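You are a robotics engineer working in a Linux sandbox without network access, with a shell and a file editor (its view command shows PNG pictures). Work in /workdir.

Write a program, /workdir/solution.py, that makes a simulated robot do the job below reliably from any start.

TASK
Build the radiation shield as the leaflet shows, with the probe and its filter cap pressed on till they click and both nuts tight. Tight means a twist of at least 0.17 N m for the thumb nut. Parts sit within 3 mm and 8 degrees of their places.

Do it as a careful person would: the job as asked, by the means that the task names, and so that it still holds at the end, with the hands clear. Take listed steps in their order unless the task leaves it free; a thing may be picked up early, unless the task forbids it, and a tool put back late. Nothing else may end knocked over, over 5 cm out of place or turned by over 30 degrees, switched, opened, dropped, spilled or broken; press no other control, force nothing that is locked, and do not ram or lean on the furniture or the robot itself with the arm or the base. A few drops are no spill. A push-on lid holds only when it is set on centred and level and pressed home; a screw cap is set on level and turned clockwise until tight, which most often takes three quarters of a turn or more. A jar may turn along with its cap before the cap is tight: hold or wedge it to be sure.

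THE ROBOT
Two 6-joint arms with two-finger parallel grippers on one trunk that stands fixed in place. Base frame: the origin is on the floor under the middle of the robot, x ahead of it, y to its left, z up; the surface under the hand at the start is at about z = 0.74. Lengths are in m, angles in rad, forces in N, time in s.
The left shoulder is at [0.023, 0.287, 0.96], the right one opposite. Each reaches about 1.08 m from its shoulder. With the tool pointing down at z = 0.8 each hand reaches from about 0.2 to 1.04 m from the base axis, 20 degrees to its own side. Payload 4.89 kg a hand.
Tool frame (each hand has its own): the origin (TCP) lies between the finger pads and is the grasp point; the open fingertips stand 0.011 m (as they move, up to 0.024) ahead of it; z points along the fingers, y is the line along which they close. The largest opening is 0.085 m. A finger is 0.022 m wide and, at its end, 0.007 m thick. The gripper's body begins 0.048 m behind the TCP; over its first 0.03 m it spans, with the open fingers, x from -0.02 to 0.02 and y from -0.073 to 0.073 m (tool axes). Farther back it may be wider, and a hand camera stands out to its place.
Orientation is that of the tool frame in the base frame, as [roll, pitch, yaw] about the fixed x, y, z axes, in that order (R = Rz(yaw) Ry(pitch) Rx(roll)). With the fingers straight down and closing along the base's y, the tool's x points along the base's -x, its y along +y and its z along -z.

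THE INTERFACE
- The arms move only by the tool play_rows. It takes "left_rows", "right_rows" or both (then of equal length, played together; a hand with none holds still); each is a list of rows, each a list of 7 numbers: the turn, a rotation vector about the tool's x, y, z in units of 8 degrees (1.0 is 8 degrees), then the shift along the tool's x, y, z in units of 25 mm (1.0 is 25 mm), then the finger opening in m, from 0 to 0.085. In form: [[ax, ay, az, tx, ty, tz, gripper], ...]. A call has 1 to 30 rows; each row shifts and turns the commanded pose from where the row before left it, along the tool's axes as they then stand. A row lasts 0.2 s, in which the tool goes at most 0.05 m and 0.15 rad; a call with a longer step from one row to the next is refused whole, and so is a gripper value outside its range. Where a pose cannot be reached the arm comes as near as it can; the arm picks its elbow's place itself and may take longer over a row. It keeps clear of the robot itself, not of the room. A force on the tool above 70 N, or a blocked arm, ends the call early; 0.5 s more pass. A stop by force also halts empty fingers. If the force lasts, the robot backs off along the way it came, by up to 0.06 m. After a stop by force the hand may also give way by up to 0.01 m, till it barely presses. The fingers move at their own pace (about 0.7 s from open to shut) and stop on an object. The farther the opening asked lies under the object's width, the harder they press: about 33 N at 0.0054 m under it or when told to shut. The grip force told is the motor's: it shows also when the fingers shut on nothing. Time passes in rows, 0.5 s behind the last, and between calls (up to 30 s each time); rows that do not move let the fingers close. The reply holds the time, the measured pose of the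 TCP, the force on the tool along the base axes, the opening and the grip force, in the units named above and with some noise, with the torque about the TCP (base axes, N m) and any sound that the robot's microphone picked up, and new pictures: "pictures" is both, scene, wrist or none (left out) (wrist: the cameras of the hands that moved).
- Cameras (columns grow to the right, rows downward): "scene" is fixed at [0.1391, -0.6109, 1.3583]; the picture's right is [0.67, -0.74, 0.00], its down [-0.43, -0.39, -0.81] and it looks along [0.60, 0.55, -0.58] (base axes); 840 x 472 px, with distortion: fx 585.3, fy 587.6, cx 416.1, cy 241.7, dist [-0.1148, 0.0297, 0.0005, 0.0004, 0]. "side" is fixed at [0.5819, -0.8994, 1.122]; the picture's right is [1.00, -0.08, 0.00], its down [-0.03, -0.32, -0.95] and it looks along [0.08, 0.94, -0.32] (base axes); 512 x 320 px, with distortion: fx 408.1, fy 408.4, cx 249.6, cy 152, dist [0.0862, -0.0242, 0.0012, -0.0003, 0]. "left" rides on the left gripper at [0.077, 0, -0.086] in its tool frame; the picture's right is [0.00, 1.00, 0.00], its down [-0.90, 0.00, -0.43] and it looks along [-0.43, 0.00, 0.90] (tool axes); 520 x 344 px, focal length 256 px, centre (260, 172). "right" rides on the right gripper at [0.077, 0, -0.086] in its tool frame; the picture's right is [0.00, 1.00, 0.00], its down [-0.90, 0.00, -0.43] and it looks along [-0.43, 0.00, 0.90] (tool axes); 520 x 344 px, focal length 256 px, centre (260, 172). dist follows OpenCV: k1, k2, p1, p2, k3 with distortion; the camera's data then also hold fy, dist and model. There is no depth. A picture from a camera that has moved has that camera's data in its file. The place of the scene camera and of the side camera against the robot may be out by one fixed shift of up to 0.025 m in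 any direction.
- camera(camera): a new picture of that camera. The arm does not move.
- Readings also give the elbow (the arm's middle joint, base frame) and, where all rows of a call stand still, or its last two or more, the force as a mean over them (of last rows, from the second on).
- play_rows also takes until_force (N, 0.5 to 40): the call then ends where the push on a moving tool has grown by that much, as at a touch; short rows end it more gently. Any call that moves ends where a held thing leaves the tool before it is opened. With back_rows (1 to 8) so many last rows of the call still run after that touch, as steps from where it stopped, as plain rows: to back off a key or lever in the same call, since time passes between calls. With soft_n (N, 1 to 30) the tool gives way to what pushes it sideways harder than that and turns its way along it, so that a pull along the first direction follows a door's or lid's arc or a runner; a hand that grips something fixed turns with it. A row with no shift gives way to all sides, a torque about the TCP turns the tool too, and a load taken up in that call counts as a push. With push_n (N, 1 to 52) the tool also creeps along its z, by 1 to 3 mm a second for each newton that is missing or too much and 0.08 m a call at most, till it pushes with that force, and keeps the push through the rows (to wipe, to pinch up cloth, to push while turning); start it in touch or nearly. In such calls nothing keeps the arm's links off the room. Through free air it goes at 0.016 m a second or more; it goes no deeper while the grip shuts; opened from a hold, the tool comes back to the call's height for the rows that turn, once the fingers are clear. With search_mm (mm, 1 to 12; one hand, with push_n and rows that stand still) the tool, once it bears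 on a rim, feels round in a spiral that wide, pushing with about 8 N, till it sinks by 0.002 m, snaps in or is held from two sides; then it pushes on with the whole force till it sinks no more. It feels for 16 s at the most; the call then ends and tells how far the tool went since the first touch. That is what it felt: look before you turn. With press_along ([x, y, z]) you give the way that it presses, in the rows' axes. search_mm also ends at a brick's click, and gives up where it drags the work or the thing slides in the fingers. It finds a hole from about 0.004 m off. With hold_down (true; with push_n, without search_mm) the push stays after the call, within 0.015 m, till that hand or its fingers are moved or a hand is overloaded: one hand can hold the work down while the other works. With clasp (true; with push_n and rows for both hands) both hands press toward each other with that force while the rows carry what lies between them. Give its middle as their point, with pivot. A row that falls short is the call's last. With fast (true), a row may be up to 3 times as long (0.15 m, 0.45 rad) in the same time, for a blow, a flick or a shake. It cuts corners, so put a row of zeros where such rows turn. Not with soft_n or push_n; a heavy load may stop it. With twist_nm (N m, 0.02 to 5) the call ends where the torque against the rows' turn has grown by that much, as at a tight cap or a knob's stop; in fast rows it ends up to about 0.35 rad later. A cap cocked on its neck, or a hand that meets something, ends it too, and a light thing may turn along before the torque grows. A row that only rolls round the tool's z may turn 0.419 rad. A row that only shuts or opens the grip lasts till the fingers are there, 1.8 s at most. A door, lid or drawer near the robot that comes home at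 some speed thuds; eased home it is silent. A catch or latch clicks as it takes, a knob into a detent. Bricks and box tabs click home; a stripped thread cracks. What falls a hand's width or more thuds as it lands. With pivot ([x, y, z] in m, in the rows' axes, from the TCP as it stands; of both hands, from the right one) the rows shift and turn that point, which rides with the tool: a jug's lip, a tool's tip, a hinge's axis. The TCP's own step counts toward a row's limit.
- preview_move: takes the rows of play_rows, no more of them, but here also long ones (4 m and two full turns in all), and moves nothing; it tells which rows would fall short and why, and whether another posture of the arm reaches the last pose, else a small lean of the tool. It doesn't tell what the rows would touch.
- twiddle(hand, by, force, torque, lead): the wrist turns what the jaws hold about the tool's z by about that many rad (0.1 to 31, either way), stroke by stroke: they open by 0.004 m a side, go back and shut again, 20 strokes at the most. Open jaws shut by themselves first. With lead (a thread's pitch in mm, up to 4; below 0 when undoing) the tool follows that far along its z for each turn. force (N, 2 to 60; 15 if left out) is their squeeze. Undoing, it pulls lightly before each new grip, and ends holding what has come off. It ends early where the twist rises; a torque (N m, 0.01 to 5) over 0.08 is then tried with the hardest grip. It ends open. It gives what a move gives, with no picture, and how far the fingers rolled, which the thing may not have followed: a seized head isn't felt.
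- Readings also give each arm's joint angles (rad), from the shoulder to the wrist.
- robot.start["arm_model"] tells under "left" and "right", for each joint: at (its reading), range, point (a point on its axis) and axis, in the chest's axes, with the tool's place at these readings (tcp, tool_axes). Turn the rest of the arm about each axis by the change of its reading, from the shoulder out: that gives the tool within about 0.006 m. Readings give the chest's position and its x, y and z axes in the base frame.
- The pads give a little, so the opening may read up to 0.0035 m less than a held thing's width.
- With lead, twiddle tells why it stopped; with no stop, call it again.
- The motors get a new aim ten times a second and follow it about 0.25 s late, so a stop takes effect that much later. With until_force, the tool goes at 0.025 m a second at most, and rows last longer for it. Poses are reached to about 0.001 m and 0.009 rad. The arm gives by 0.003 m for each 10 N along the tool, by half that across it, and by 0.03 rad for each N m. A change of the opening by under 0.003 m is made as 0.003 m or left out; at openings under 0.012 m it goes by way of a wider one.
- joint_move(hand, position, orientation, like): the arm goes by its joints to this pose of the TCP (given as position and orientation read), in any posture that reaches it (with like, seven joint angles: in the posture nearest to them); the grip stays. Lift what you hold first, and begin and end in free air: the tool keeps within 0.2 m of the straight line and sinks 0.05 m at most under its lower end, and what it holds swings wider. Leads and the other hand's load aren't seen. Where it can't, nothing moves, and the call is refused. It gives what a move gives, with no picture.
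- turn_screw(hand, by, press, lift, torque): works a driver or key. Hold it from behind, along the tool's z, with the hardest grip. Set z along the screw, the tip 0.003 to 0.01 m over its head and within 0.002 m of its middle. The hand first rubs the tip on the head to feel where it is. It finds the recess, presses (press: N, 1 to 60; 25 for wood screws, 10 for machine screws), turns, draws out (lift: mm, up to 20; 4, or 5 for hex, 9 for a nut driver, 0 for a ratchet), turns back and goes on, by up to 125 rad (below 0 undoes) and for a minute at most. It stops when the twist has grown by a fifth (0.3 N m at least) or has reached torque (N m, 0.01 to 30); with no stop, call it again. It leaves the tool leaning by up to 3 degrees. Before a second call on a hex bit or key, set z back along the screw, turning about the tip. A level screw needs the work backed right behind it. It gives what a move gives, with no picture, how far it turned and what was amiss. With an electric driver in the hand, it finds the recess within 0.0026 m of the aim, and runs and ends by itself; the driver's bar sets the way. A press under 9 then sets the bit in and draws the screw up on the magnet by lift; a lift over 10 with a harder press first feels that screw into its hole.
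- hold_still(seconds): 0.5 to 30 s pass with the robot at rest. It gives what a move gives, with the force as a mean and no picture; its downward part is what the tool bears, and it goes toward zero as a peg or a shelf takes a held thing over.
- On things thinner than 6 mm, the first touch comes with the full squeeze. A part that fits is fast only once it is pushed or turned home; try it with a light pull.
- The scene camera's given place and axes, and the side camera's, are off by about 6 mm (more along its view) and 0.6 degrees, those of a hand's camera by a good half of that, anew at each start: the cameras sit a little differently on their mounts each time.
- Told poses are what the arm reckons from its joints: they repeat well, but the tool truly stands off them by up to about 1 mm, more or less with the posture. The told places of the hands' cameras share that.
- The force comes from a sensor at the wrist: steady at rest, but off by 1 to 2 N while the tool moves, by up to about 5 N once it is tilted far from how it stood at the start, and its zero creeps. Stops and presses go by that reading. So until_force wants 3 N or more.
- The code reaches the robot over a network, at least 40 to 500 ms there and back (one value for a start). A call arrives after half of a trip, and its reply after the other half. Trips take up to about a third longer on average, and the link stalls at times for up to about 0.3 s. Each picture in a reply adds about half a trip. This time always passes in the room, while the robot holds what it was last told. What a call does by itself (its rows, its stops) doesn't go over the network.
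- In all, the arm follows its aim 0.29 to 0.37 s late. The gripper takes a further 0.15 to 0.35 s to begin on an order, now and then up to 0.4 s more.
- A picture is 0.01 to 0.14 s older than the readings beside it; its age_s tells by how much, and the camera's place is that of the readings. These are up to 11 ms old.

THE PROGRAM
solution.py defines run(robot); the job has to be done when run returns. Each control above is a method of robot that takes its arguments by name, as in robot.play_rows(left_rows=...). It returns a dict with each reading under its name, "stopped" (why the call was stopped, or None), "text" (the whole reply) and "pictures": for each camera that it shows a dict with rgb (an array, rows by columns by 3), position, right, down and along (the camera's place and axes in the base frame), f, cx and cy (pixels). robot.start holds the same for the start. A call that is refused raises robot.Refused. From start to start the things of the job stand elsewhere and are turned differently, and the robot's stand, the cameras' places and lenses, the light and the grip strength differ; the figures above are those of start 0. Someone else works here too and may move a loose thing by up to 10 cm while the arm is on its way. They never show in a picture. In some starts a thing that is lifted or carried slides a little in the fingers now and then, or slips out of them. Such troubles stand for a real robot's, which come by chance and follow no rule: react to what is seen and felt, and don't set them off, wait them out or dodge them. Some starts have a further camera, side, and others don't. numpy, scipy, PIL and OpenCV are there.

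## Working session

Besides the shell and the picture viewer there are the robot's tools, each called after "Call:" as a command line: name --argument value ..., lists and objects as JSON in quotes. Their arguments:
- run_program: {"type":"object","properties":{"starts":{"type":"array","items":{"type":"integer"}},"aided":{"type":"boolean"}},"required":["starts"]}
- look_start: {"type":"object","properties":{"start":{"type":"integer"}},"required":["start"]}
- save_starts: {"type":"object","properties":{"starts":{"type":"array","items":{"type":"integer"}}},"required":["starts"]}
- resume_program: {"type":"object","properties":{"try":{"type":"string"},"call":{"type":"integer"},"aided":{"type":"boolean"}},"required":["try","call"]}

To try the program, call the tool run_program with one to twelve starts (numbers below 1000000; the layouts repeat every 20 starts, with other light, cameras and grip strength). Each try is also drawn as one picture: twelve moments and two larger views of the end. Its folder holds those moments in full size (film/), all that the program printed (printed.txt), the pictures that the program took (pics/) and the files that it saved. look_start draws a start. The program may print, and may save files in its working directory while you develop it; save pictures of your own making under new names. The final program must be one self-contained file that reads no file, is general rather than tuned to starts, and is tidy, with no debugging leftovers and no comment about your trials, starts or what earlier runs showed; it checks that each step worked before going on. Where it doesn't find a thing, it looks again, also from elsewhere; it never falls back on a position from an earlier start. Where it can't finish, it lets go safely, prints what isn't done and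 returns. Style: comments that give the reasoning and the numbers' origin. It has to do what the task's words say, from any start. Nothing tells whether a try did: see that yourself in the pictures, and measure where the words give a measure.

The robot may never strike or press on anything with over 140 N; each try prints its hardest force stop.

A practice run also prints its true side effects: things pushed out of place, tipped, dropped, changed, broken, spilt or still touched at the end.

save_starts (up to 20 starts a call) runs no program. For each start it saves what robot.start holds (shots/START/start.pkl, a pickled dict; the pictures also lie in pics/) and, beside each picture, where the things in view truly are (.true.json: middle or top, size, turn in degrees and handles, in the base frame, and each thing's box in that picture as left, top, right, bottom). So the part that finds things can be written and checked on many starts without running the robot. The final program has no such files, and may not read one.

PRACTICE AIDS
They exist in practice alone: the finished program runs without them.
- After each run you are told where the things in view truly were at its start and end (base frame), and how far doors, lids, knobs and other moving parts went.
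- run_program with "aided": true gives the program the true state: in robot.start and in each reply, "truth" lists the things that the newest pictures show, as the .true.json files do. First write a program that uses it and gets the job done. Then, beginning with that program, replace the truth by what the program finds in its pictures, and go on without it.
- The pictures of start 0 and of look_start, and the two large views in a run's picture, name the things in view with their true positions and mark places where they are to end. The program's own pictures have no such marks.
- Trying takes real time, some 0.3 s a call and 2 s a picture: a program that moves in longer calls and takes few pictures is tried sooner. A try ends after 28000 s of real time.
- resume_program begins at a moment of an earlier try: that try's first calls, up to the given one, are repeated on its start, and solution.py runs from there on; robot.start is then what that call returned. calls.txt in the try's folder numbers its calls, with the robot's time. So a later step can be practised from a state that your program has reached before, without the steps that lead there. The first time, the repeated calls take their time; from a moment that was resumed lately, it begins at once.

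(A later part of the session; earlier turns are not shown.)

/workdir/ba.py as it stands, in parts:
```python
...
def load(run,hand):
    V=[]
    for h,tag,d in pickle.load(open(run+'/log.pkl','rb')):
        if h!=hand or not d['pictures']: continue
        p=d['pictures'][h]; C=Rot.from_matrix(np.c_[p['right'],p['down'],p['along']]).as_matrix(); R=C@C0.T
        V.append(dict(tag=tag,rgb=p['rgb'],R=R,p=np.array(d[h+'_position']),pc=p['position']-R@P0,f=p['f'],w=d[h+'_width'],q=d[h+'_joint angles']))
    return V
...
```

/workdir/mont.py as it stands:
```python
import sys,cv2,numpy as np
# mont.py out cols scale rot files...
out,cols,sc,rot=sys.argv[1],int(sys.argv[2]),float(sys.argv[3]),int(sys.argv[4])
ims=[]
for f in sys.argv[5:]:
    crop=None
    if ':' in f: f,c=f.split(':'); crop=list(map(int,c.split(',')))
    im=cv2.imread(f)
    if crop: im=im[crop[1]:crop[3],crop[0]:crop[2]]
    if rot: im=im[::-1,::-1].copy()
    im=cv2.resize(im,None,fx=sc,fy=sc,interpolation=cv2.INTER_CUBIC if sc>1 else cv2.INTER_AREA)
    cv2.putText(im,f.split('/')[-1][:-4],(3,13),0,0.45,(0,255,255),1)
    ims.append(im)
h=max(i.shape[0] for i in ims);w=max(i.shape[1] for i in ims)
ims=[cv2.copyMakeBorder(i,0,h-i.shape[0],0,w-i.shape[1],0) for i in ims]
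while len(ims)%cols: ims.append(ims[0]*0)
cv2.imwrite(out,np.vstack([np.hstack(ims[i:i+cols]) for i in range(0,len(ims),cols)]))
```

View /workdir/start0/pics/000_scene.png

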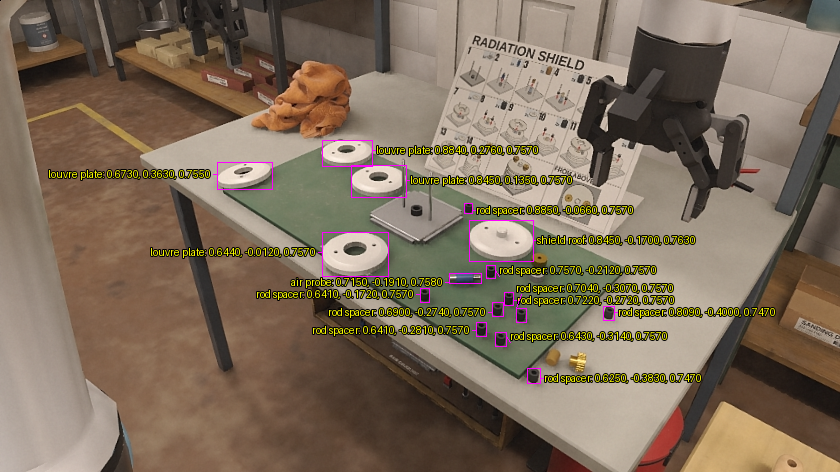

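```bash
cd /workdir; sed -n '/^def run/,$p' solution.py; ls runs/006_start9 shots/0 shots/0/pics; cat runs/006_start9/printed.txt | cut -c1-220 | head -150
```

```text
def run(robot):
  try:
    L,R=Hand(robot,'left'),Hand(robot,'right')
    R.grip(0.034); R.pic('free')
    for by,kw in ((3.0,{}),(6.28,{}),(12.0,dict(torque=0.25)),(25.0,dict(torque=0.25))):
        t=time.time()
        R.last=robot.twiddle(hand='right',by=by,lead=1.0,**kw); R.p,R.R=R.pose(); R.g=R.last['right_width']; R.show('tw'); print(time.time()-t,R.last['right_joint angles']); R.pic('tw')
  finally: dump()
runs/006_start9:
calls.txt
film
film.png
log.pkl
pics
printed.txt
solution.py

shots/0:
pics
start.pkl

shots/0/pics:
000_left.json
000_left.png
000_left.true.json
000_right.json
000_right.png
000_right.true.json
000_scene.json
000_scene.png
000_scene.true.json
000_side.json
000_side.png
000_side.true.json
r  t 184.8 [ 0.4511 -0.0095  0.9288] err [ 1.3  0.5 -1.2] [-0.2  0.2 -0.1] F [0.1, 0.2, 0.0] [-0.06, -0.02, -0.01] w 0.0 25.3  
r  t 186.5 [ 0.4513 -0.0105  0.8681] err [ 1.5 -0.5 -0.9] [-0.3  0.1 -0.3] F [0.7, 0.3, -0.3] [-0.05, 0.08, 0.0] w 0.0 25.1  
r touchcap t 189.2 [ 0.4514 -0.0104  0.8535] err [ 1.6 -0.4 19.5] [-0.3  0.1 -0.3] F [0.4, 0.3, 0.3] [-0.08, 0.05, -0.01] w 0.0 25.2 stopped in row 10 (right hand): the force on the tool changed by as much as was asked; 
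r press10 t 191.9 [ 0.4523 -0.0099  0.8501] err [ 0.9  0.5 -3.4] [-0.2 -0.1 -0.3] F [-0.2, 0.4, 9.9] [-0.09, -0.01, -0.01] w 0.0 20.5  
r press20 t 194.6 [ 0.4524 -0.0099  0.8438] err [ 0.1  0.  -6.3] [-0.3 -0.2 -0.3] F [-1.4, -2.4, 19.7] [-0.2, 0.01, 0.0] w 0.0 20.9  ['heard: snap, snap']
r press30 t 197.3 [ 0.4526 -0.0098  0.8437] err [ 0.2  0.1 -0.1] [-0.3 -0.3 -0.3] F [-3.0, -4.1, 29.5] [-0.23, 0.08, 0.02] w 0.0 21.0  
r press40 t 200.0 [ 0.4528 -0.0096  0.8437] err [ 0.4  0.3 -0.1] [-0.2 -0.4 -0.3] F [-4.0, -3.5, 41.2] [-0.28, 0.11, 0.01] w 0.0 21.3  
r press50 t 202.6 [ 0.4531 -0.0093  0.8437] err [ 0.7  0.6 -0.1] [-0.2 -0.4 -0.3] F [-5.7, -5.1, 48.3] [-0.24, 0.11, 0.0] w 0.0 20.6  
r  t 204.6 [ 0.4482 -0.0104  0.9089] err [ -1.6  -0.4 -21.1] [-0.1 -0.  -0.2] F [-0.3, 0.3, -0.9] [-0.05, -0.06, -0.02] w 0.0399 0.0  
r pressed t 205.7 [ 0.4482 -0.0104  0.9088] err [ 0.   0.  -0.1] [-0.1 -0.  -0.2] F [0.2, 0.4, -0.8] [-0.06, 0.02, -0.02] w 0.0399 0.1  
r  t 209.2 [0.5782 0.0107 0.9183] err [ 0.5 -0.2 -1.7] [-0.3  0.3 -0.2] F [-0.2, 0.2, -0.1] [-0.04, -0.04, -0.01] w 0.026 0.0  
r  t 210.8 [0.5779 0.0101 0.7977] err [ 0.2 -0.8 -0.8] [-0.2  0.2 -0.1] F [0.1, 0.6, 0.2] [-0.1, 0.0, -0.01] w 0.026 0.1  
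r  t 212.5 [0.5784 0.01   0.7777] err [ 0.7 -0.9 -0.8] [-0.2  0.2 -0.1] F [0.1, 0.5, 0.2] [-0.08, 0.02, 0.0] w 0.026 0.0  
r grip t 214.0 [0.5784 0.01   0.7777] err [ 0.7 -0.9 -0.8] [-0.2  0.2 -0.1] F [-0.1, 0.6, 0.5] [-0.09, -0.02, 0.0] w 0.0137 30.4  
r  t 215.4 [0.5786 0.0101 0.9087] err [ 0.9 -0.8 -1.3] [-0.2  0.2 -0.1] F [-0.5, 0.1, -1.0] [-0.04, -0.09, -0.02] w 0.0137 31.2  
r spover t 217.3 [0.4502 0.0233 0.8914] err [ 0.4  0.3 -1.1] [-0.2  0.2 -0.1] F [0.9, -0.2, -0.5] [0.02, 0.11, -0.02] w 0.0137 30.5  
r spin t 221.3 [0.4504 0.023  0.8177] err [ 0.6  0.  -0.8] [-0.2  0.2 -0.1] F [0.4, 0.6, 0.2] [-0.1, 0.04, -0.01] w 0.0137 31.3  
r grip t 223.4 [0.4504 0.023  0.8177] err [ 0.6  0.  -0.8] [-0.2  0.2 -0.1] F [0.3, 1.0, 0.1] [-0.16, 0.03, -0.01] w 0.0195 0.1  
r spdone t 225.0 [0.4505 0.0233 0.9195] err [ 0.7  0.3 -0.5] [-0.2  0.2 -0.1] F [0.0, 0.3, -1.3] [-0.06, -0.01, -0.02] w 0.0195 0.1  
r  t 227.1 [0.5356 0.0191 0.9195] err [ 0.8  0.2 -0.5] [-0.2  0.2 -0.1] F [-0.3, 0.4, -0.4] [-0.06, -0.04, -0.02] w 0.0256 0.1  
r  t 228.8 [0.5355 0.0184 0.7977] err [ 0.7 -0.5 -0.8] [-0.2  0.2 -0.1] F [0.4, 0.6, -0.1] [-0.11, 0.06, -0.02] w 0.0256 0.1  
r  t 230.5 [0.5355 0.0186 0.7773] err [ 0.7 -0.3 -1.2] [-0.2  0.2 -0.1] F [-0.1, 0.5, -0.2] [-0.1, -0.02, -0.01] w 0.0256 0.1  
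r grip t 232.1 [0.5355 0.0186 0.7773] err [ 0.7 -0.3 -1.2] [-0.2  0.2 -0.1] F [-0.2, 0.6, 0.1] [-0.11, -0.02, -0.01] w 0.0137 31.2  
r  t 233.6 [0.5354 0.0186 0.9092] err [ 0.6 -0.3 -0.8] [-0.2  0.2 -0.1] F [0.3, 0.4, -0.2] [-0.09, 0.02, -0.03] w 0.0137 30.5  
r spover t 235.5 [ 0.4505 -0.0432  0.8918] err [ 0.7 -0.2 -0.7] [-0.3  0.2 -0.1] F [0.5, 0.2, -0.4] [-0.03, 0.08, -0.02] w 0.0137 30.8  
r spin t 239.5 [ 0.4507 -0.043   0.8191] err [0.9 0.  0.6] [-0.2  0.2 -0.1] F [0.0, 0.0, 0.2] [-0.02, -0.01, -0.01] w 0.0137 31.0  
r grip t 241.7 [ 0.4506 -0.043   0.8191] err [0.8 0.  0.6] [-0.2  0.2 -0.1] F [0.0, -0.3, 0.0] [0.02, 0.0, -0.01] w 0.0204 0.1  
r spdone t 243.4 [ 0.4504 -0.0432  0.9196] err [ 0.6 -0.2 -0.4] [-0.2  0.2 -0.1] F [0.1, 0.2, -1.1] [-0.04, 0.01, -0.02] w 0.0204 0.0  
r  t 245.6 [ 0.4497 -0.2995  0.9511] err [-0.3  0.5  1.1] [-0.2 -0.2 -0. ] F [0.3, 0.5, -0.3] [-0.09, 0.04, -0.02] w 0.0204 0.0  
l  t 249.0 [0.4589 0.1349 0.8999] err [ 0.   0.1 -0.1] [ 0.2  0.  -0.1] F [0.2, 1.5, 0.2] [-0.18, 0.04, 0.0] w 0.0525 0.0  
l plpre t 250.9 [0.459  0.1351 0.7959] err [0.1 0.3 0.1] [0.2 0.  0. ] F [0.0, 0.4, 0.2] [-0.03, 0.01, 0.0] w 0.0525 0.1  
l  t 252.9 [0.4588 0.1353 0.776 ] err [-0.1  0.5  0.2] [0.2 0.  0. ] F [0.0, 1.1, -0.6] [-0.13, -0.01, 0.01] w 0.0525 0.1  
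l grip t 255.1 [0.4589 0.1354 0.7761] err [0.  0.6 0.3] [ 0.2 -0.1  0. ] F [-0.2, 0.9, -1.2] [-0.1, -0.02, 0.0] w 0.0376 30.2  
l  t 257.3 [0.4586 0.1356 0.9099] err [-0.3  0.8 -0.1] [0.2 0.  0. ] F [-0.2, 0.6, -1.1] [-0.05, -0.03, 0.0] w 0.0376 30.6  
l  t 259.0 [ 0.4129 -0.0099  0.9102] err [-1.1  0.1  0.2] [ 0. -0.  0.] F [0.3, 0.4, -2.0] [-0.03, 0.06, 0.0] w 0.0376 30.3  
l plover t 261.1 [ 0.4133 -0.0095  0.8788] err [-0.7  0.5  0. ] [ 0.   0.1 -0.1] F [-0.6, 0.5, -0.2] [-0.06, -0.07, 0.01] w 0.0376 30.3  
l plin t 263.3 [ 0.4138 -0.0097  0.8609] err [-0.2  0.3 30.1] [ 0.   0.1 -0.1] F [0.7, -0.2, -0.7] [0.03, -0.01, -0.04] w 0.0376 30.7 stopped in row 7 (left hand): the force on the tool changed by as much as was asked; t
l grip t 265.0 [ 0.4138 -0.0097  0.861 ] err [0.  0.  0.1] [ 0.   0.1 -0.1] F [-0.1, 0.1, -0.2] [0.0, -0.01, 0.0] w 0.0468 0.0  
l pldone t 266.7 [ 0.4138 -0.0098  0.9203] err [-0.2  0.2  0.3] [ 0.   0.1 -0.1] F [0.6, 0.3, -0.2] [-0.02, 0.06, 0.0] w 0.0468 0.1  
l  t 269.1 [0.4502 0.2997 0.951 ] err [ 0.2 -0.3  1. ] [-0.  -0.  -0.2] F [-0.2, 0.6, -0.6] [-0.05, -0.05, 0.0] w 0.0468 0.1  
r  t 270.6 [ 0.3407 -0.3223  0.9208] err [-0.1  0.6  0.8] [-0.6 -0.2 -0.1] F [0.3, 0.0, -0.2] [0.0, 0.05, -0.01] w 0.0265 0.0  
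r  t 272.3 [ 0.3403 -0.3227  0.7995] err [-0.5  0.2  1. ] [-0.5 -0.1 -0.1] F [0.0, 0.0, -0.1] [-0.01, 0.01, -0.02] w 0.0265 0.1  
r  t 274.0 [ 0.3413 -0.3232  0.7795] err [ 0.5 -0.3  1. ] [-0.5 -0.2 -0.1] F [0.4, -0.1, 0.5] [0.01, 0.04, -0.01] w 0.0265 0.0  
r grip t 275.6 [ 0.3414 -0.3232  0.7796] err [ 0.6 -0.3  1.1] [-0.5 -0.2 -0.1] F [0.3, 0.0, 0.4] [-0.01, 0.04, -0.01] w 0.0141 30.9  
r  t 277.1 [ 0.3405 -0.3226  0.9105] err [-0.3  0.3  0.5] [-0.5 -0.2 -0.1] F [0.4, 0.5, -0.8] [-0.1, 0.05, -0.02] w 0.0141 31.0  
r spover t 280.2 [0.4497 0.0234 0.8909] err [-0.1  0.4 -1.6] [-0.5 -0.2  0.1] F [-0.1, 0.0, -0.3] [-0.01, -0.03, -0.03] w 0.0128 30.5  
r spin t 284.2 [0.4501 0.0231 0.8185] err [0.3 0.1 0. ] [-0.5 -0.2  0. ] F [-0.1, 0.9, 0.3] [-0.1, -0.05, 0.0] w 0.0128 30.5  
r grip t 285.8 [0.4501 0.023  0.8184] err [ 0.3  0.  -0.1] [-0.5 -0.2  0. ] F [-0.5, 0.5, 0.3] [-0.09, -0.07, 0.01] w 0.0199 0.1  
r spdone t 287.4 [0.4501 0.023  0.9202] err [0.3 0.  0.2] [-0.5 -0.2  0. ] F [0.3, -0.1, -0.6] [-0.01, 0.03, -0.03] w 0.0199 0.1  
r  t 289.6 [ 0.2849 -0.189   0.9202] err [-0.4  1.2  0.2] [-0.  -0.3  0. ] F [0.3, 0.2, -0.4] [-0.05, 0.05, -0.02] w 0.026 0.2  
r  t 291.3 [ 0.2855 -0.1904  0.7992] err [ 0.2 -0.2  0.7] [-0.2 -0.2  0. ] F [-0.5, 0.0, -0.5] [-0.02, -0.06, -0.02] w 0.026 0.1  
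r  t 293.0 [ 0.2859 -0.1904  0.7788] err [ 0.6 -0.2  0.3] [-0.2 -0.2  0. ] F [-0.1, 0.2, 0.1] [-0.04, -0.03, -0.01] w 0.026 0.1  
r grip t 294.4 [ 0.2859 -0.1904  0.7788] err [ 0.6 -0.2  0.3] [-0.2 -0.2  0. ] F [-0.4, 0.0, 0.0] [-0.02, -0.07, -0.02] w 0.0137 31.1  
r  t 295.9 [ 0.2847 -0.19    0.91  ] err [-0.6  0.2  0. ] [-0.4 -0.1 -0.1] F [-0.6, 0.5, -1.2] [-0.1, -0.09, -0.03] w 0.0137 30.7  
r spover t 298.2 [ 0.4497 -0.0427  0.8923] err [-0.1  0.3 -0.2] [-0.5 -0.2  0. ] F [-0.9, -0.6, -1.3] [0.06, -0.13, 0.0] w 0.0137 31.3  
r spin t 301.2 [ 0.4502 -0.0429  0.849 ] err [ 0.4  0.1 30.5] [-0.5 -0.1  0. ] F [0.0, 0.5, -0.5] [-0.08, 0.0, -0.02] w 0.0137 30.4 stopped in row 11 (right hand): the force on the tool changed by as much as was asked; t
r grip t 302.8 [ 0.4502 -0.0429  0.8493] err [0.  0.  0.3] [-0.5 -0.2  0. ] F [-0.6, 0.2, -0.3] [-0.05, -0.08, -0.02] w 0.0204 0.1  
r spdone t 304.3 [ 0.4494 -0.0429  0.9205] err [-0.4  0.1  0.5] [-0.5 -0.1  0. ] F [-0.1, -0.1, -0.6] [0.01, -0.02, -0.03] w 0.0204 0.1  
r  t 306.4 [ 0.4496 -0.2994  0.9523] err [-0.4  0.6  2.3] [-0.1 -0.3 -0.1] F [-0.1, 0.1, 0.0] [-0.04, -0.01, -0.01] w 0.0204 0.1  
l  t 307.9 [0.5184 0.2771 0.9004] err [ 0.  -0.7  0.4] [0.  0.2 0. ] F [0.2, 1.0, -0.5] [-0.12, 0.0, 0.0] w 0.0517 0.1  
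l plpre t 309.8 [0.518  0.2778 0.7964] err [-0.4  0.   0.6] [-0.  0.  0.] F [0.3, 0.7, 0.1] [-0.09, 0.01, 0.0] w 0.0517 0.1  
l  t 311.8 [0.5179 0.2779 0.7768] err [-0.5  0.1  1. ] [-0.   0.1  0. ] F [0.3, 0.9, -0.6] [-0.1, 0.02, 0.0] w 0.0517 0.0  
l grip t 314.2 [0.5179 0.278  0.7767] err [-0.5  0.2  0.9] [-0.  0.  0.] F [0.0, 0.8, -0.6] [-0.09, -0.01, 0.0] w 0.0376 30.6  
l  t 316.4 [0.5182 0.2776 0.9107] err [-0.2 -0.2  0.7] [-0.   0.1  0. ] F [-0.7, 0.0, -0.2] [0.02, -0.1, -0.01] w 0.0376 29.9  
l  t 318.7 [ 0.4122 -0.0105  0.9101] err [-1.8 -0.5  0.1] [ 0.1  0.2 -0.2] F [-0.4, -0.5, -0.9] [0.09, -0.07, 0.0] w 0.0376 30.2  
l plover t 320.8 [ 0.4124 -0.0101  0.8787] err [-1.6 -0.1 -0.1] [ 0.1  0.2 -0.2] F [-0.4, 0.8, 0.1] [-0.11, -0.07, 0.0] w 0.0376 30.2  
l plin t 322.7 [ 0.4131 -0.0098  0.8684] err [-0.9  0.2 37.6] [ 0.1  0.1 -0.1] F [0.9, 0.2, -1.1] [0.01, 0.04, -0.03] w 0.0376 30.6 stopped in row 5 (left hand): the force on the tool changed by as much as was asked; the
l grip t 324.4 [ 0.4131 -0.0099  0.8686] err [ 0.  -0.1  0.2] [ 0.1  0.1 -0.1] F [0.6, 0.1, -0.4] [0.01, 0.06, -0.01] w 0.0468 0.1  
l pldone t 326.1 [ 0.4132 -0.0099  0.9206] err [-0.8  0.1  0.6] [ 0.1  0.1 -0.1] F [-0.2, 1.2, -0.8] [-0.16, -0.05, -0.01] w 0.0468 0.1  
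l  t 328.5 [0.4503 0.2997 0.9517] err [ 0.3 -0.3  1.7] [ 0.1 -0.  -0.5] F [0.2, 0.9, -0.8] [-0.1, 0.0, -0.01] w 0.0468 0.1  
r  t 330.0 [ 0.5577 -0.2772  0.9203] err [ 1.1 -0.2  0.3] [-0.4 -0.2 -0.1] F [-0.5, 0.3, 0.1] [-0.06, -0.09, -0.02] w 0.0265 0.1  
r  t 331.7 [ 0.5576 -0.2778  0.7987] err [ 1.  -0.8  0.2] [-0.4 -0.3 -0.1] F [-0.3, 0.2, -0.4] [-0.05, -0.04, -0.01] w 0.0265 0.0  
r  t 333.4 [ 0.5578 -0.2779  0.7786] err [ 1.2 -0.9  0.1] [-0.4 -0.3 -0.1] F [-0.6, 0.1, 0.1] [-0.03, -0.1, -0.02] w 0.0265 0.0  
r grip t 335.1 [ 0.5578 -0.2779  0.7785] err [ 1.2 -0.9  0. ] [-0.4 -0.3 -0.1] F [-0.5, 0.4, 0.2] [-0.07, -0.09, -0.02] w 0.0132 30.5  
r  t 336.5 [ 0.5563 -0.277   0.9101] err [-0.3  0.   0.1] [-0.4 -0.3 -0.1] F [-0.4, 0.6, -1.3] [-0.1, -0.07, -0.04] w 0.0132 30.4  
r spover t 339.4 [0.451  0.0225 0.8903] err [ 1.2 -0.5 -2.2] [-0.2 -0.3 -0.2] F [0.0, -0.1, -0.1] [0.01, -0.01, -0.02] w 0.0132 30.6  
r spin t 343.5 [0.4499 0.0223 0.8217] err [ 0.1 -0.7  3.2] [-0.3 -0.3 -0.2] F [-0.2, 0.5, 1.1] [-0.06, -0.08, 0.0] w 0.0132 31.3 stopped in row 15 (right hand): the force on the tool changed by as much as was asked; the 
r grip t 345.1 [0.4499 0.0222 0.8217] err [ 0.  -0.1  0. ] [-0.3 -0.3 -0.2] F [-0.6, 0.0, 0.0] [-0.02, -0.09, -0.01] w 0.0204 0.0  
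r spdone t 346.8 [0.4488 0.0232 0.9204] err [-1.   0.2  0.4] [-0.2 -0.3 -0.2] F [0.2, 0.2, -1.0] [-0.04, 0.01, -0.02] w 0.0204 0.1  
r  t 349.9 [ 0.2913 -0.3604  0.922 ] err [-1.6  1.4  2. ] [-0.1 -0.3  0.1] F [-0.2, 0.8, 0.0] [-0.13, -0.03, -0.02] w 0.0265 0.1  
r  t 351.4 [ 0.2929 -0.3624  0.8358] err [ 0.  -0.6 37.3] [-0.2 -0.3  0.1] F [-0.5, 0.5, 0.4] [-0.1, -0.08, -0.01] w 0.0265 0.1  ["right hand out of reach, approached as far as the arm can: row 3 (row 3: the arm would me
r  t 352.4 [ 0.2928 -0.3624  0.8358] err [-0.1 -0.6 57.3] [-0.2 -0.3  0.1] F [-0.4, 0.4, -0.1] [-0.07, -0.06, -0.01] w 0.0265 0.0  ["right hand out of reach, approached as far as the arm can: row 1 (row 1: the arm would 
r grip t 354.1 [ 0.2929 -0.3624  0.8358] err [0.1 0.  0. ] [-0.2 -0.3  0.1] F [-0.2, 0.3, 0.5] [-0.07, -0.04, 0.0] w 0.0 22.4  
r  t 355.4 [ 0.2922 -0.3608  0.9102] err [-0.7  1.   0.2] [-0.2 -0.4  0.1] F [-0.8, 0.2, -0.2] [-0.04, -0.12, -0.02] w 0.0 23.1  
r spover t 358.3 [ 0.4495 -0.0429  0.8913] err [-0.3  0.1 -1.2] [-0.2 -0.4 -0.1] F [-0.3, 0.6, -0.3] [-0.1, -0.05, -0.03] w 0.0 23.2  
r spin t 359.8 [ 0.4501 -0.0433  0.8837] err [ 0.3 -0.3 65.2] [-0.2 -0.4 -0.1] F [-0.2, -0.1, 1.6] [-0.01, 0.03, 0.0] w 0.0 20.6 stopped in row 4 (right hand): the force on the tool changed by as much as was asked; the c
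r grip t 361.4 [ 0.4501 -0.0433  0.8837] err [0. 0. 0.] [-0.2 -0.4 -0.1] F [-0.1, -0.3, -0.2] [0.03, -0.02, -0.01] w 0.0199 0.0  
r spdone t 362.7 [ 0.4492 -0.0425  0.9202] err [-0.6  0.5  0.2] [-0.2 -0.5 -0.1] F [0.0, 0.1, -0.4] [-0.03, 0.0, -0.02] w 0.0199 0.0  
r  t 364.9 [ 0.4486 -0.2985  0.9513] err [-1.4  1.5  1.3] [-0.2 -0.4 -0. ] F [0.2, 0.1, -0.5] [-0.04, 0.03, -0.01] w 0.0199 0.0  
l  t 366.7 [0.2779 0.3096 0.9013] err [0.6 1.1 1.3] [ 0.4 -0.2 -0.8] F [0.1, 0.6, -1.0] [-0.06, 0.01, -0.01] w 0.0517 0.0  
l plpre t 368.2 [0.2779 0.3099 0.8297] err [ 0.6  1.4 33.9] [ 0.4 -0.1 -0.3] F [0.0, 0.5, -0.6] [-0.06, -0.03, 0.0] w 0.0517 0.1  ["left hand out of reach, approached as far as the arm can: row 3 (row 3: the arm would me
l  t 369.4 [0.2778 0.3098 0.8297] err [ 0.5  1.3 53.9] [ 0.4 -0.1 -0.3] F [0.0, 0.3, -0.6] [-0.03, -0.03, 0.0] w 0.0517 0.1  ["left hand out of reach, approached as far as the arm can: row 1 (row 1: the arm would meet th
l grip t 371.1 [0.2778 0.3098 0.8297] err [0. 0. 0.] [ 0.4 -0.1 -0.3] F [0.0, 0.4, -0.3] [-0.04, -0.03, 0.0] w 0.0 25.4  
l  t 372.9 [0.2771 0.3076 0.9101] err [-0.2 -0.9  0.1] [ 0.4 -0.1 -0.3] F [0.0, 0.7, -0.7] [-0.08, -0.02, -0.01] w 0.0 25.4  
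l  t 375.4 [ 0.411  -0.0122  0.9076] err [-3.  -2.2 -2.4] [ 0.5  0.1 -0.5] F [0.6, 0.4, -0.9] [-0.08, 0.08, 0.0] w 0.0 24.7  
l plover t 377.3 [ 0.4142 -0.009   0.8792] err [0.2 1.  0.4] [ 0.3 -0.  -0.4] F [0.0, 0.3, -0.8] [-0.03, -0.03, 0.0] w 0.0 25.1  
l plin t 380.8 [ 0.4147 -0.0095  0.8318] err [0.7 0.5 1. ] [ 0.3 -0.  -0.4] F [0.1, 0.4, 0.0] [-0.05, 0.0, 0.0] w 0.0 25.0  
l grip t 382.7 [ 0.4142 -0.0095  0.8318] err [0.2 0.5 1. ] [ 0.3  0.1 -0.5] F [-2.9, 0.6, -0.1] [-0.07, -0.05, 0.0] w 0.046 0.1  
l pldone t 384.3 [ 0.4141 -0.0092  0.9204] err [0.1 0.8 0.4] [ 0.3 -0.  -0.4] F [0.4, 1.1, -0.6] [-0.13, 0.02, -0.01] w 0.046 0.0  
l  t 386.8 [0.4532 0.2998 0.9522] err [ 3.2 -0.2  2.2] [ 0.2  0.1 -0.5] F [0.4, 0.4, -1.4] [-0.04, 0.02, -0.01] w 0.046 0.0  
r  t 388.3 [ 0.4404 -0.194   0.9197] err [ 0.7 -1.  -0.3] [-0.6 -0.3  0. ] F [0.4, 0.0, -0.6] [0.01, 0.06, -0.01] w 0.026 0.0  
r  t 390.0 [ 0.4411 -0.1948  0.7982] err [ 1.4 -1.8 -0.3] [-0.4 -0.3 -0. ] F [0.0, -0.1, -0.1] [0.0, 0.01, -0.01] w 0.026 0.1  
r  t 391.4 [ 0.4402 -0.1927  0.7781] err [ 0.5  0.3 -0.4] [-0.4 -0.4 -0. ] F [-0.1, -0.3, -0.4] [0.02, -0.02, -0.02] w 0.026 0.0  
r grip t 393.1 [ 0.4402 -0.1927  0.778 ] err [ 0.5  0.3 -0.5] [-0.4 -0.4 -0. ] F [-0.6, -0.7, -0.1] [0.08, -0.1, -0.02] w 0.0132 30.7  
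r  t 394.6 [ 0.4388 -0.192   0.9098] err [-0.9  1.  -0.2] [-0.4 -0.4 -0. ] F [-0.2, 0.8, -0.7] [-0.13, -0.03, -0.03] w 0.0132 30.5  
r spover t 396.9 [0.4497 0.0241 0.8902] err [-0.1  1.1 -2.3] [-0.2 -0.1 -0. ] F [-0.3, -0.5, -0.6] [0.04, -0.05, -0.03] w 0.0132 30.6  
r spin t 398.3 [0.4502 0.024  0.8858] err [ 0.4  1.  50.8] [-0.3 -0.1 -0. ] F [-0.5, -0.2, -0.5] [-0.06, -0.05, -0.02] w 0.0132 30.7 stopped in row 3 (right hand): the force on the tool changed by as much as was asked; t
r grip t 399.9 [0.4499 0.0238 0.8866] err [-0.3 -0.2  0.8] [-0.2 -0.1 -0. ] F [-0.4, 0.5, -0.3] [-0.08, -0.05, -0.02] w 0.0204 0.1  
r spdone t 401.2 [0.4489 0.0227 0.9205] err [-0.9 -0.3  0.5] [-0.2 -0.1 -0. ] F [0.3, 0.7, -1.4] [-0.11, 0.05, -0.02] w 0.0204 0.2  
r  t 403.5 [ 0.3486 -0.1978  0.9214] err [-1.2  0.2  1.4] [-0.2 -0.5 -0.1] F [-0.3, 0.4, -0.5] [-0.08, -0.03, -0.03] w 0.0265 0.0  
r  t 405.2 [ 0.3494 -0.1992  0.8002] err [-0.4 -1.2  1.7] [-0.4 -0.3 -0.1] F [-0.3, -0.4, -0.3] [0.03, -0.04, 0.0] w 0.0265 0.1  
r  t 406.9 [ 0.3496 -0.1981  0.7782] err [-0.2 -0.1 -0.3] [-0.4 -0.3 -0.1] F [-0.9, -0.4, -0.2] [0.02, -0.14, -0.01] w 0.0265 0.0  
r grip t 408.4 [ 0.3496 -0.198   0.7782] err [-0.2  0.  -0.3] [-0.4 -0.3 -0.1] F [-0.4, 0.0, -0.2] [-0.02, -0.06, -0.02] w 0.0132 30.5  
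r  t 409.8 [ 0.3487 -0.1971  0.9098] err [-1.1  0.9 -0.2] [-0.4 -0.3 -0.1] F [-0.2, -0.1, -0.7] [-0.01, -0.02, -0.02] w 0.0132 31.0  
r spover t 412.1 [ 0.4491 -0.0418  0.892 ] err [-0.7  1.2 -0.5] [-0.5 -0.4 -0.1] F [-0.4, -0.7, 0.2] [0.08, -0.07, -0.01] w 0.0132 30.9  
r spin t 415.5 [ 0.4497 -0.0423  0.8348] err [-0.1  0.7 -0.2] [-0.5 -0.4 -0.1] F [0.6, 0.3, -0.5] [-0.06, 0.09, 0.0] w 0.0132 30.9  
r grip t 417.1 [ 0.4497 -0.0424  0.8348] err [-0.1  0.6 -0.2] [-0.5 -0.4 -0.1] F [0.1, 0.2, -0.2] [-0.04, 0.01, 0.0] w 0.0204 0.0  
r spdone t 418.6 [ 0.4491 -0.0418  0.9194] err [-0.7  1.2 -0.6] [-0.5 -0.4 -0.1] F [-0.1, 0.0, -0.2] [0.0, -0.03, -0.03] w 0.0204 0.1  
r  t 420.7 [ 0.4485 -0.2987  0.9506] err [-1.5  1.3  0.6] [-0.  -0.3 -0.2] F [-0.1, 0.3, -0.4] [-0.07, -0.01, -0.01] w 0.0204 0.0  
l  t 422.8 [0.2605 0.1445 0.8993] err [-1.7  1.9 -0.7] [ 0.7 -0.  -0.5] F [0.6, 0.6, 0.2] [-0.09, 0.08, -0.01] w 0.0521 0.1  
l plpre t 424.7 [0.2617 0.1437 0.7961] err [-0.5  1.1  0.3] [ 0.5  0.1 -0.6] F [0.2, -0.2, -0.5] [0.04, 0.01, 0.01] w 0.0521 0.2  
l  t 426.6 [0.2625 0.1436 0.7761] err [0.3 1.  0.3] [ 0.5  0.1 -0.6] F [-0.4, 0.9, -0.1] [-0.11, -0.07, 0.0] w 0.0521 0.1  
l grip t 428.1 [0.2625 0.1436 0.7763] err [0.3 1.  0.5] [ 0.5  0.1 -0.6] F [-0.4, 0.4, 0.0] [-0.07, -0.09, -0.01] w 0.038 30.9  
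l  t 430.4 [0.2626 0.143  0.9103] err [0.4 0.4 0.3] [ 0.5  0.1 -0.6] F [-0.5, -0.2, -0.9] [0.03, -0.07, -0.02] w 0.038 31.0  
l  t 432.3 [ 0.4134 -0.0115  0.9084] err [-0.6 -1.5 -1.6] [ 0.2  0.1 -0.5] F [0.3, 0.8, -1.7] [-0.11, 0.04, -0.01] w 0.038 31.1  
l plover t 434.1 [ 0.4135 -0.0097  0.8793] err [-0.5  0.3  0.5] [ 0.2  0.1 -0.5] F [-0.4, 0.5, -0.2] [-0.06, -0.05, 0.0] w 0.038 31.1  
l plin t 436.4 [ 0.414  -0.0094  0.8608] err [ 0.   0.6 30. ] [ 0.3  0.1 -0.6] F [1.0, 0.0, -1.2] [0.04, 0.01, -0.01] w 0.038 31.0 stopped in row 7 (left hand): the force on the tool changed by as much as was asked; the 
l grip t 438.1 [ 0.414  -0.0094  0.8609] err [0.  0.  0.1] [ 0.2  0.1 -0.6] F [0.1, -0.2, -0.7] [0.02, 0.0, 0.0] w 0.046 0.0  
l pldone t 439.8 [ 0.4136 -0.0105  0.9204] err [-0.4 -0.5  0.4] [ 0.2  0.1 -0.6] F [-0.4, 0.0, -0.8] [-0.01, -0.07, -0.01] w 0.046 0.0  
l  t 442.2 [0.4518 0.2993 0.9524] err [ 1.8 -0.7  2.4] [ 0.3  0.2 -0.6] F [-0.6, 0.9, -0.4] [-0.11, -0.11, -0.01] w 0.046 0.0  
r  t 443.9 [ 0.2992 -0.2253  0.9193] err [ 0.3 -0.3 -0.7] [-0.3 -0.4 -0.1] F [-0.3, 0.1, -0.3] [-0.02, -0.04, -0.01] w 0.0265 0.0  
r  t 445.6 [ 0.3    -0.2248  0.7976] err [ 1.1  0.2 -0.9] [-0.2 -0.2 -0.1] F [-0.4, -0.7, 0.0] [0.08, -0.05, 0.0] w 0.0265 0.1  
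r  t 447.3 [ 0.3004 -0.2249  0.7775] err [ 1.5  0.1 -1. ] [-0.2 -0.2 -0.1] F [-0.6, -0.3, 0.1] [0.04, -0.09, 0.0] w 0.0265 0.0  
r grip t 448.9 [ 0.3004 -0.2249  0.7775] err [ 1.5  0.1 -1. ] [-0.2 -0.2 -0.1] F [-0.4, -0.1, 0.3] [0.0, -0.06, 0.0] w 0.0132 30.9  
r  t 450.4 [ 0.2993 -0.2245  0.9087] err [ 0.4  0.5 -1.3] [-0.2 -0.2 -0.1] F [-0.4, 0.1, -1.0] [-0.04, -0.07, -0.03] w 0.0132 31.4  
r spover t 453.1 [0.4514 0.0232 0.8911] err [ 1.6  0.2 -1.4] [-0.4 -0.3 -0.3] F [-0.2, -0.1, -0.4] [0.0, -0.03, -0.03] w 0.0132 30.9  
r spin t 455.7 [0.4504 0.0231 0.8513] err [ 0.6  0.1 -0.2] [-0.4 -0.3 -0.2] F [0.1, 0.3, 0.6] [-0.02, 0.02, -0.01] w 0.0132 30.6  
r grip t 457.6 [0.4504 0.0231 0.8513] err [ 0.6  0.1 -0.2] [-0.4 -0.3 -0.3] F [0.1, 0.0, -0.5] [-0.01, 0.01, -0.01] w 0.0199 0.0  
r spdone t 459.1 [0.4493 0.0227 0.9203] err [-0.5 -0.3  0.3] [-0.4 -0.3 -0.3] F [-0.1, -0.2, -0.6] [0.0, -0.03, -0.02] w 0.0199 0.0  
r  t 461.7 [ 0.5404 -0.3222  0.9213] err [-1.2 -0.3  1.3] [-0.1 -0.3 -0.3] F [-0.3, 0.3, -0.5] [-0.08, -0.04, -0.02] w 0.026 0.0  
r  t 463.4 [ 0.5404 -0.3226  0.7997] err [-1.2 -0.7  1.2] [-0.3 -0.3 -0.3] F [-0.3, -0.1, -0.1] [0.0, -0.04, 0.0] w 0.026 0.1  
r  t 465.0 [ 0.5412 -0.3227  0.7798] err [-0.4 -0.8  1.3] [-0.3 -0.3 -0.3] F [-0.1, 0.0, -0.5] [0.0, -0.02, -0.01] w 0.026 0.1  
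r grip t 466.7 [ 0.5411 -0.3227  0.7798] err [-0.5 -0.8  1.3] [-0.3 -0.3 -0.3] F [0.1, 0.2, -0.2] [-0.03, 0.02, -0.01] w 0.0141 30.8  
r  t 468.2 [ 0.5404 -0.3219  0.9107] err [-1.2  0.   0.7] [-0.3 -0.3 -0.3] F [-0.3, 0.0, -0.4] [0.0, -0.05, -0.03] w 0.0141 31.1  
r spover t 470.9 [ 0.4496 -0.0427  0.8922] err [-0.2  0.3 -0.3] [-0.2 -0.4 -0.3] F [0.1, 0.2, 0.3] [-0.03, 0.01, -0.02] w 0.0141 31.0  
r spin t 472.9 [ 0.4496 -0.0436  0.8743] err [-0.2 -0.6 22.8] [-0.1 -0.4 -0.2] F [-0.6, 0.1, -0.5] [-0.02, -0.08, -0.02] w 0.0141 30.0 stopped in row 6 (right hand): the force on the tool changed by as much as was asked;
r grip t 474.5 [ 0.4495 -0.0435  0.8746] err [-0.1  0.1  0.3] [-0.1 -0.4 -0.2] F [-0.2, 0.0, -0.3] [-0.01, -0.04, -0.01] w 0.0199 0.0  
r spdone t 475.9 [ 0.45   -0.043   0.9207] err [0.2 0.  0.7] [-0.1 -0.4 -0.2] F [-0.1, -0.1, -1.0] [0.01, -0.02, -0.02] w 0.0199 0.1  
r  t 477.5 [ 0.5202 -0.1426  0.9215] err [-0.4  0.5  1.5] [ 0.  -0.3 -0.5] F [-0.1, 0.4, -0.1] [-0.08, -0.01, -0.01] w 0.03 0.0  
r  t 480.2 [ 0.5213 -0.1432  0.7922] err [ 0.7 -0.1  0.8] [-0.2 -0.4 -0.5] F [-0.3, 0.0, -0.1] [-0.02, -0.06, 0.01] w 0.03 0.1  
```

```bash
cd /workdir; cat > /tmp/a.py <<'E'
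import pickle,numpy as np,json
np.set_printoptions(precision=3,suppress=True,linewidth=170)
d=pickle.load(open('shots/0/start.pkl','rb'))
print(d.keys()); print(json.dumps(d['arm_model'],default=lambda x:np.array(x).tolist())[:2500])
print({k:(v if k!='rgb' else v.shape) for k,v in d['pictures']['left'].items()})
for s in range(20):
    d=pickle.load(open(f'shots/{s}/start.pkl','rb'))
    print(s,d['left_position'],d['right_position'],d['left_orientation'][2],d['chest position'],list(d['pictures']),[round(d['pictures'][h]['f'],1) for h in ('left','right')],d['pictures']['left']['rgb'].shape)
E
python3 /tmp/a.py; sed -n '/^def run/,$p' runs/005_start9/solution.py
```

```text
dict_keys(['stopped', 'text', 'time', 'left_position', 'left_orientation', 'left_force', 'left_ft_torque', 'left_width', 'left_grasp_force', 'left_joint angles', 'left_elbow', 'right_position', 'right_orientation', 'right_force', 'right_ft_torque', 'right_width', 'right_grasp_force', 'right_joint angles', 'right_elbow', 'chest position', 'chest axes', 'pictures', 'arm_model'])
{"left": {"at": [0.26913, 0.11205, 0.0, 1.59977, 1.7106, 1.5708, 0.27], "range": [[-2.96706, 2.96706], [-1.65806, 1.95477], [0.0, 0.0], [0.03491, 2.86234], [-1.15192, 4.76475], [-2.96706, 2.96706], [-3.05433, 3.05433]], "point": [[0.06, 0.42, 0.0], [0.0233, 0.287, 0.0], [0.0233, 0.287, 0.0], [0.104, 0.4006, 0.4223], [0.4781, 0.2974, 0.3672], [0.4443, 0.175, 0.3672], [0.5406, 0.1485, 0.2671]], "axis": [[0.0, 0.0, -1.0], [0.2658, 0.964, 0.0], [0.0, 0.0, 0.0], [0.2658, 0.964, 0.0], [-0.2658, -0.964, 0.0], [0.964, -0.2658, -0.0012], [0.0012, -0.0003, 1.0]], "slides": [false, false, false, false, false, false, false], "tcp": [0.5405, 0.1485, 0.125], "tool_axes": [[-1.0, -0.0009, 0.0012], [-0.0009, 1.0, 0.0003], [-0.0012, 0.0003, -1.0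]]}, "right": {"at": [-0.3173, 0.14155, 0.0, 1.60797, 1.75196, 1.57149, -0.32097], "range": [[-2.96706, 2.96706], [-1.65806, 1.95477], [0.0, 0.0], [0.03491, 2.86234], [-1.15192, 4.76475], [-2.96706, 2.96706], [-3.05433, 3.05433]], "point": [[0.06, -0.42, 0.0], [0.1031, -0.2889, 0.0], [0.1031, -0.2889, 0.0], [0.1191, -0.432, 0.4208], [0.4856, -0.5524, 0.3511], [0.5252, -0.4317, 0.3511], [0.6205, -0.463, 0.2513]], "axis": [[0.0, 0.0, 1.0], [0.3119, 0.9501, 0.0], [0.0, 0.0, 0.0], [0.3119, 0.9501, 0.0], [-0.3119, -0.9501, 0.0], [-0.9501, 0.3119, -0.0024], [0.0021, -0.0014, -1.0]], "slides": [false, false, false, false, false, false, false], "tcp": [0.6208, -0.4632, 0.1093], "tool_axes": [[-1.0, -0.0037, -0.0021], [-0.0037, 1.0, -0.0014], [0.0021, -0.0014, -1.0]]}}
{'position': array([0.463, 0.148, 1.172]), 'right': array([-0.002,  1.   ,  0.002]), 'down': array([0.903, 0.001, 0.43 ]), 'along': array([ 0.43 ,  0.002, -0.903]), 'f': 256.5, 'cx': 260.0, 'cy': 172.0, 'age_s': 0.03, 'rgb': (344, 520, 3)}
0 [0.5403, 0.1488, 1.085] [0.6211, -0.4631, 1.0692] -3.14 [0.0001, -0.0, 0.96] ['scene', 'right', 'left', 'side'] [256.5, 256.5] (344, 520, 3)
1 [0.5556, 0.0736, 1.0388] [0.5908, -0.4617, 1.087] 3.142 [0.0, -0.0001, 0.9602] ['scene', 'right', 'left', 'side'] [256.5, 256.5] (344, 520, 3)
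2 [0.6069, 0.0778, 1.0052] [0.595, -0.4769, 1.0506] -3.14 [-0.0001, -0.0, 0.96] ['scene', 'right', 'left', 'side'] [256.5, 256.5] (344, 520, 3)
3 [0.4736, 0.0, 1.0972] [0.371, -0.4667, 1.0945] -3.141 [-0.0, 0.0001, 0.9602] ['scene', 'right', 'left', 'side'] [256.5, 256.5] (344, 520, 3)
4 [0.5604, 0.0169, 1.0352] [0.5441, -0.5112, 1.0192] -3.14 [0.0, 0.0001, 0.9598] ['scene', 'right', 'left', 'side'] [256.5, 256.5] (344, 520, 3)
5 [0.5601, -0.0254, 1.0277] [0.4444, -0.5753, 1.0111] -3.14 [-0.0, 0.0, 0.9602] ['scene', 'right', 'left', 'side'] [256.5, 256.5] (344, 520, 3)
6 [0.5468, 0.1225, 1.0747] [0.6103, -0.3155, 1.0152] 3.14 [-0.0001, 0.0001, 0.96] ['scene', 'right', 'left', 'side'] [256.5, 256.5] (344, 520, 3)
7 [0.5525, 0.0938, 1.0011] [0.4809, -0.4613, 1.0363] -3.14 [-0.0001, -0.0, 0.9602] ['scene', 'right', 'left', 'side'] [256.5, 256.5] (344, 520, 3)
8 [0.5872, 0.083, 1.0831] [0.6398, -0.4384, 1.0247] -3.142 [0.0001, -0.0, 0.96] ['scene', 'right', 'left', 'side'] [256.5, 256.5] (344, 520, 3)
9 [0.538, 0.1577, 1.0774] [0.6257, -0.3865, 1.0782] -3.142 [-0.0, -0.0, 0.96] ['scene', 'right', 'left', 'side'] [256.5, 256.5] (344, 520, 3)
10 [0.5541, 0.085, 1.0638] [0.5076, -0.3639, 1.0625] 3.141 [-0.0001, 0.0, 0.9602] ['scene', 'right', 'left', 'side'] [256.5, 256.5] (344, 520, 3)
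11 [0.5419, 0.144, 1.006] [0.6397, -0.4721, 1.054] -3.141 [-0.0001, 0.0001, 0.96] ['scene', 'right', 'left', 'side'] [256.5, 256.5] (344, 520, 3)
12 [0.5511, 0.1031, 1.0758] [0.5105, -0.3376, 1.0973] 3.142 [-0.0, 0.0, 0.9598] ['scene', 'right', 'left', 'side'] [256.5, 256.5] (344, 520, 3)
13 [0.6101, 0.1714, 1.0512] [0.489, -0.363, 1.043] 3.142 [-0.0002, 0.0, 0.96] ['scene', 'right', 'left', 'side'] [256.5, 256.5] (344, 520, 3)
14 [0.5586, 0.0458, 1.0245] [0.5073, -0.4289, 1.0965] -3.14 [-0.0002, 0.0, 0.9599] ['scene', 'right', 'left', 'side'] [256.5, 256.5] (344, 520, 3)
15 [0.5582, 0.0475, 1.058] [0.4649, -0.3956, 1.0612] -3.142 [0.0001, 0.0001, 0.9599] ['scene', 'right', 'left', 'side'] [256.5, 256.5] (344, 520, 3)
16 [0.5552, 0.0787, 1.0729] [0.5198, -0.357, 1.0765] -3.142 [-0.0001, -0.0002, 0.9599] ['scene', 'right', 'left', 'side'] [256.5, 256.5] (344, 520, 3)
17 [0.5393, 0.1535, 1.085] [0.6157, -0.3315, 1.032] -3.138 [-0.0002, -0.0001, 0.96] ['scene', 'right', 'left', 'side'] [256.5, 256.5] (344, 520, 3)
18 [0.643, 0.1076, 0.9976] [0.5121, -0.4314, 1.0716] 3.141 [-0.0001, -0.0001, 0.9601] ['scene', 'right', 'left', 'side'] [256.5, 256.5] (344, 520, 3)
19 [0.6377, 0.1732, 1.0812] [0.5193, -0.3353, 1.027] -3.14 [0.0001, 0.0001, 0.9598] ['scene', 'right', 'left', 'side'] [256.5, 256.5] (344, 520, 3)
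def run(robot):
  try:
    L,R=Hand(robot,'left'),Hand(robot,'right')
    R.move([0.45,-0.3,1.0],DOWN)
    R.move([0.45,-0.1,0.90],DOWN)
    L.move([0.45,0.2,1.0],rz(-90*D)@DOWN)
    L.look([0.45,-0.1,0.95],0.25,rz(-90*D)@ry(-60*D)@DOWN,'handview')
    for yaw,gs in ((0,(0.016,)),(90,(0.0,0.016,0.036,0.06,0.085))):
        for g in gs:
            R.move(R=rz(yaw*D)@DOWN,g=g,rest=4,tag='shown')
            L.move(tag='handview',pictures='wrist')
    L.move([0.45,0.3,1.0],DOWN)
    # fingertip height against the mat
    R.move([0.36,-0.12,0.82],DOWN)
    for g in (0.0,0.016,0.036,0.06):
        R.move([0.36,-0.12,0.75+tip(g)+0.004],g=g,rest=3)
        R.move([0.36,-0.12,0.75+tip(g)-0.004],step=0.0005,until_force=3,tag='touch %.4f'%(0.75+tip(g)))
        R.move(tag='after')
        R.move([0.36,-0.12,0.79])
    # probe
    B=np.array([0.4498,-0.010,0.76])
    for name,foot,a,hg,top in (('probe',[.39615,-.24099,.758],[.35,-.94,0],0.029,0.012),('cap',[.34081,-.41393,.748],[.47,.88,0],0.013,0.052)):
        a=unit(np.array(a)); c=np.array(foot)+a*hg; th=25*D
        Rg=frame(-UP*np.cos(th)-a*np.sin(th),a)
        # the low fingertip corner stands 1 mm over the ground
        corner=np.array([0.011,0,tip(0.016)]); p=c+a*0.007-UP*0.007-Rg@corner
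        R.move([*R.p[:2],0.88]); R.move([*p[:2],0.88],Rg,g=0.03)
        R.fine(p+UP*0.02); R.pic(name+'pre'); R.fine(p,step=0.005,n=1); R.grip(0.0,pictures='both')
        ft=Rg.T@(foot-R.pose()[0]); ft[1]=0; at=Rg.T@a; print('in hand',ft,at)
        R.move(p+UP*0.12,step=0.02); R.pic(name+'held')
        th2=65*D; Rp=frame(-UP*np.cos(th2)+np.array([1,0,0])*np.sin(th2),UP); print(Rp@at,R.roll(B,Rp))
        pp=B+UP*top-Rp@ft
        R.move([pp[0],-0.15,0.93],Rp); R.move([*pp[:2],0.93]); R.fine(pp+UP*0.005,step=0.02); R.pic(name+'over','both')
        R.move(pp-UP*0.012,step=0.002,until_force=6,tag='in',pictures='both')
        R.move(rest=10,push_n=45,press_along=list(-at),tag='press',pictures='both')
        print(R.last['text'])
        R.grip(0.024,pictures='both')
        R.move([*R.p[:2],0.93],step=0.02); R.pic('done','both')
        R.move([0.42,-0.2,0.93],DOWN)
  finally: dump()
```

Call:
save_starts --starts '[20,21,22,23,29,49]'

```text
shots/20: start.pkl, pics/000_scene.true.json, pics/000_right.true.json, pics/000_left.true.json, pics/000_side.true.json
shots/21: start.pkl, pics/000_scene.true.json, pics/000_right.true.json, pics/000_left.true.json, pics/000_side.true.json
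shots/22: start.pkl, pics/000_scene.true.json, pics/000_right.true.json, pics/000_left.true.json, pics/000_side.true.json
shots/23: start.pkl, pics/000_scene.true.json, pics/000_right.true.json, pics/000_left.true.json, pics/000_side.true.json
shots/29: start.pkl, pics/000_scene.true.json, pics/000_right.true.json, pics/000_left.true.json, pics/000_side.true.json
shots/49: start.pkl, pics/000_scene.true.json, pics/000_right.true.json, pics/000_left.true.json, pics/000_side.true.json
```

```bash
cd /workdir; cat > /tmp/a.py <<'E'
import pickle,numpy as np,json
for s in (0,20,1,21,9,29,49):
    d=pickle.load(open(f'shots/{s}/start.pkl','rb'))
    T=json.load(open(f'shots/{s}/pics/000_scene.true.json'))['things']
    print(s,d['left_position'],d['right_position'],list(d['pictures']),[(t['name'][:8],t['centre']) for t in T if t['name'] in('shield roof','air probe')])
print(T[0])
E
python3 /tmp/a.py; python3 mont.py v/a.png 4 0.8 1 shots/{9,29,49,3,4,5}/pics/000_{left,right}.png
```

```text
0 [0.5403, 0.1488, 1.085] [0.6211, -0.4631, 1.0692] ['scene', 'right', 'left', 'side'] [('shield r', [0.845, -0.17, 0.763]), ('air prob', [0.715, -0.191, 0.758])]
20 [0.5516, 0.098, 1.0854] [0.5295, -0.4134, 1.0914] ['scene', 'right', 'left', 'side'] [('shield r', [0.845, -0.17, 0.763]), ('air prob', [0.715, -0.192, 0.758])]
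1 [0.5556, 0.0736, 1.0388] [0.5908, -0.4617, 1.087] ['scene', 'right', 'left', 'side'] [('shield r', [0.595, -0.22, 0.763]), ('air prob', [0.399, -0.45, 0.748])]
21 [0.5602, 0.0159, 1.0664] [0.5666, -0.5725, 0.9892] ['scene', 'right', 'left', 'side'] [('shield r', [0.595, -0.22, 0.763]), ('air prob', [0.399, -0.45, 0.748])]
9 [0.538, 0.1577, 1.0774] [0.6257, -0.3865, 1.0782] ['scene', 'right', 'left', 'side'] [('shield r', [0.521, -0.143, 0.763]), ('air prob', [0.405, -0.264, 0.758])]
29 [0.6569, 0.1669, 1.012] [0.5036, -0.3801, 1.0561] ['scene', 'right', 'left', 'side'] [('shield r', [0.521, -0.143, 0.763]), ('air prob', [0.405, -0.264, 0.758])]
49 [0.6191, 0.1733, 1.0073] [0.6258, -0.3769, 1.0396] ['scene', 'right', 'left', 'side'] [('shield r', [0.521, -0.143, 0.763]), ('air prob', [0.405, -0.264, 0.758])]
{'name': 'rod spacer', 'centre': [0.578, 0.011, 0.757], 'size': [0.013, 0.013, 0.014], 'yaw': 12.0, 'tilt': 0, 'foot_top_z': [0.75, 0.764]}
```

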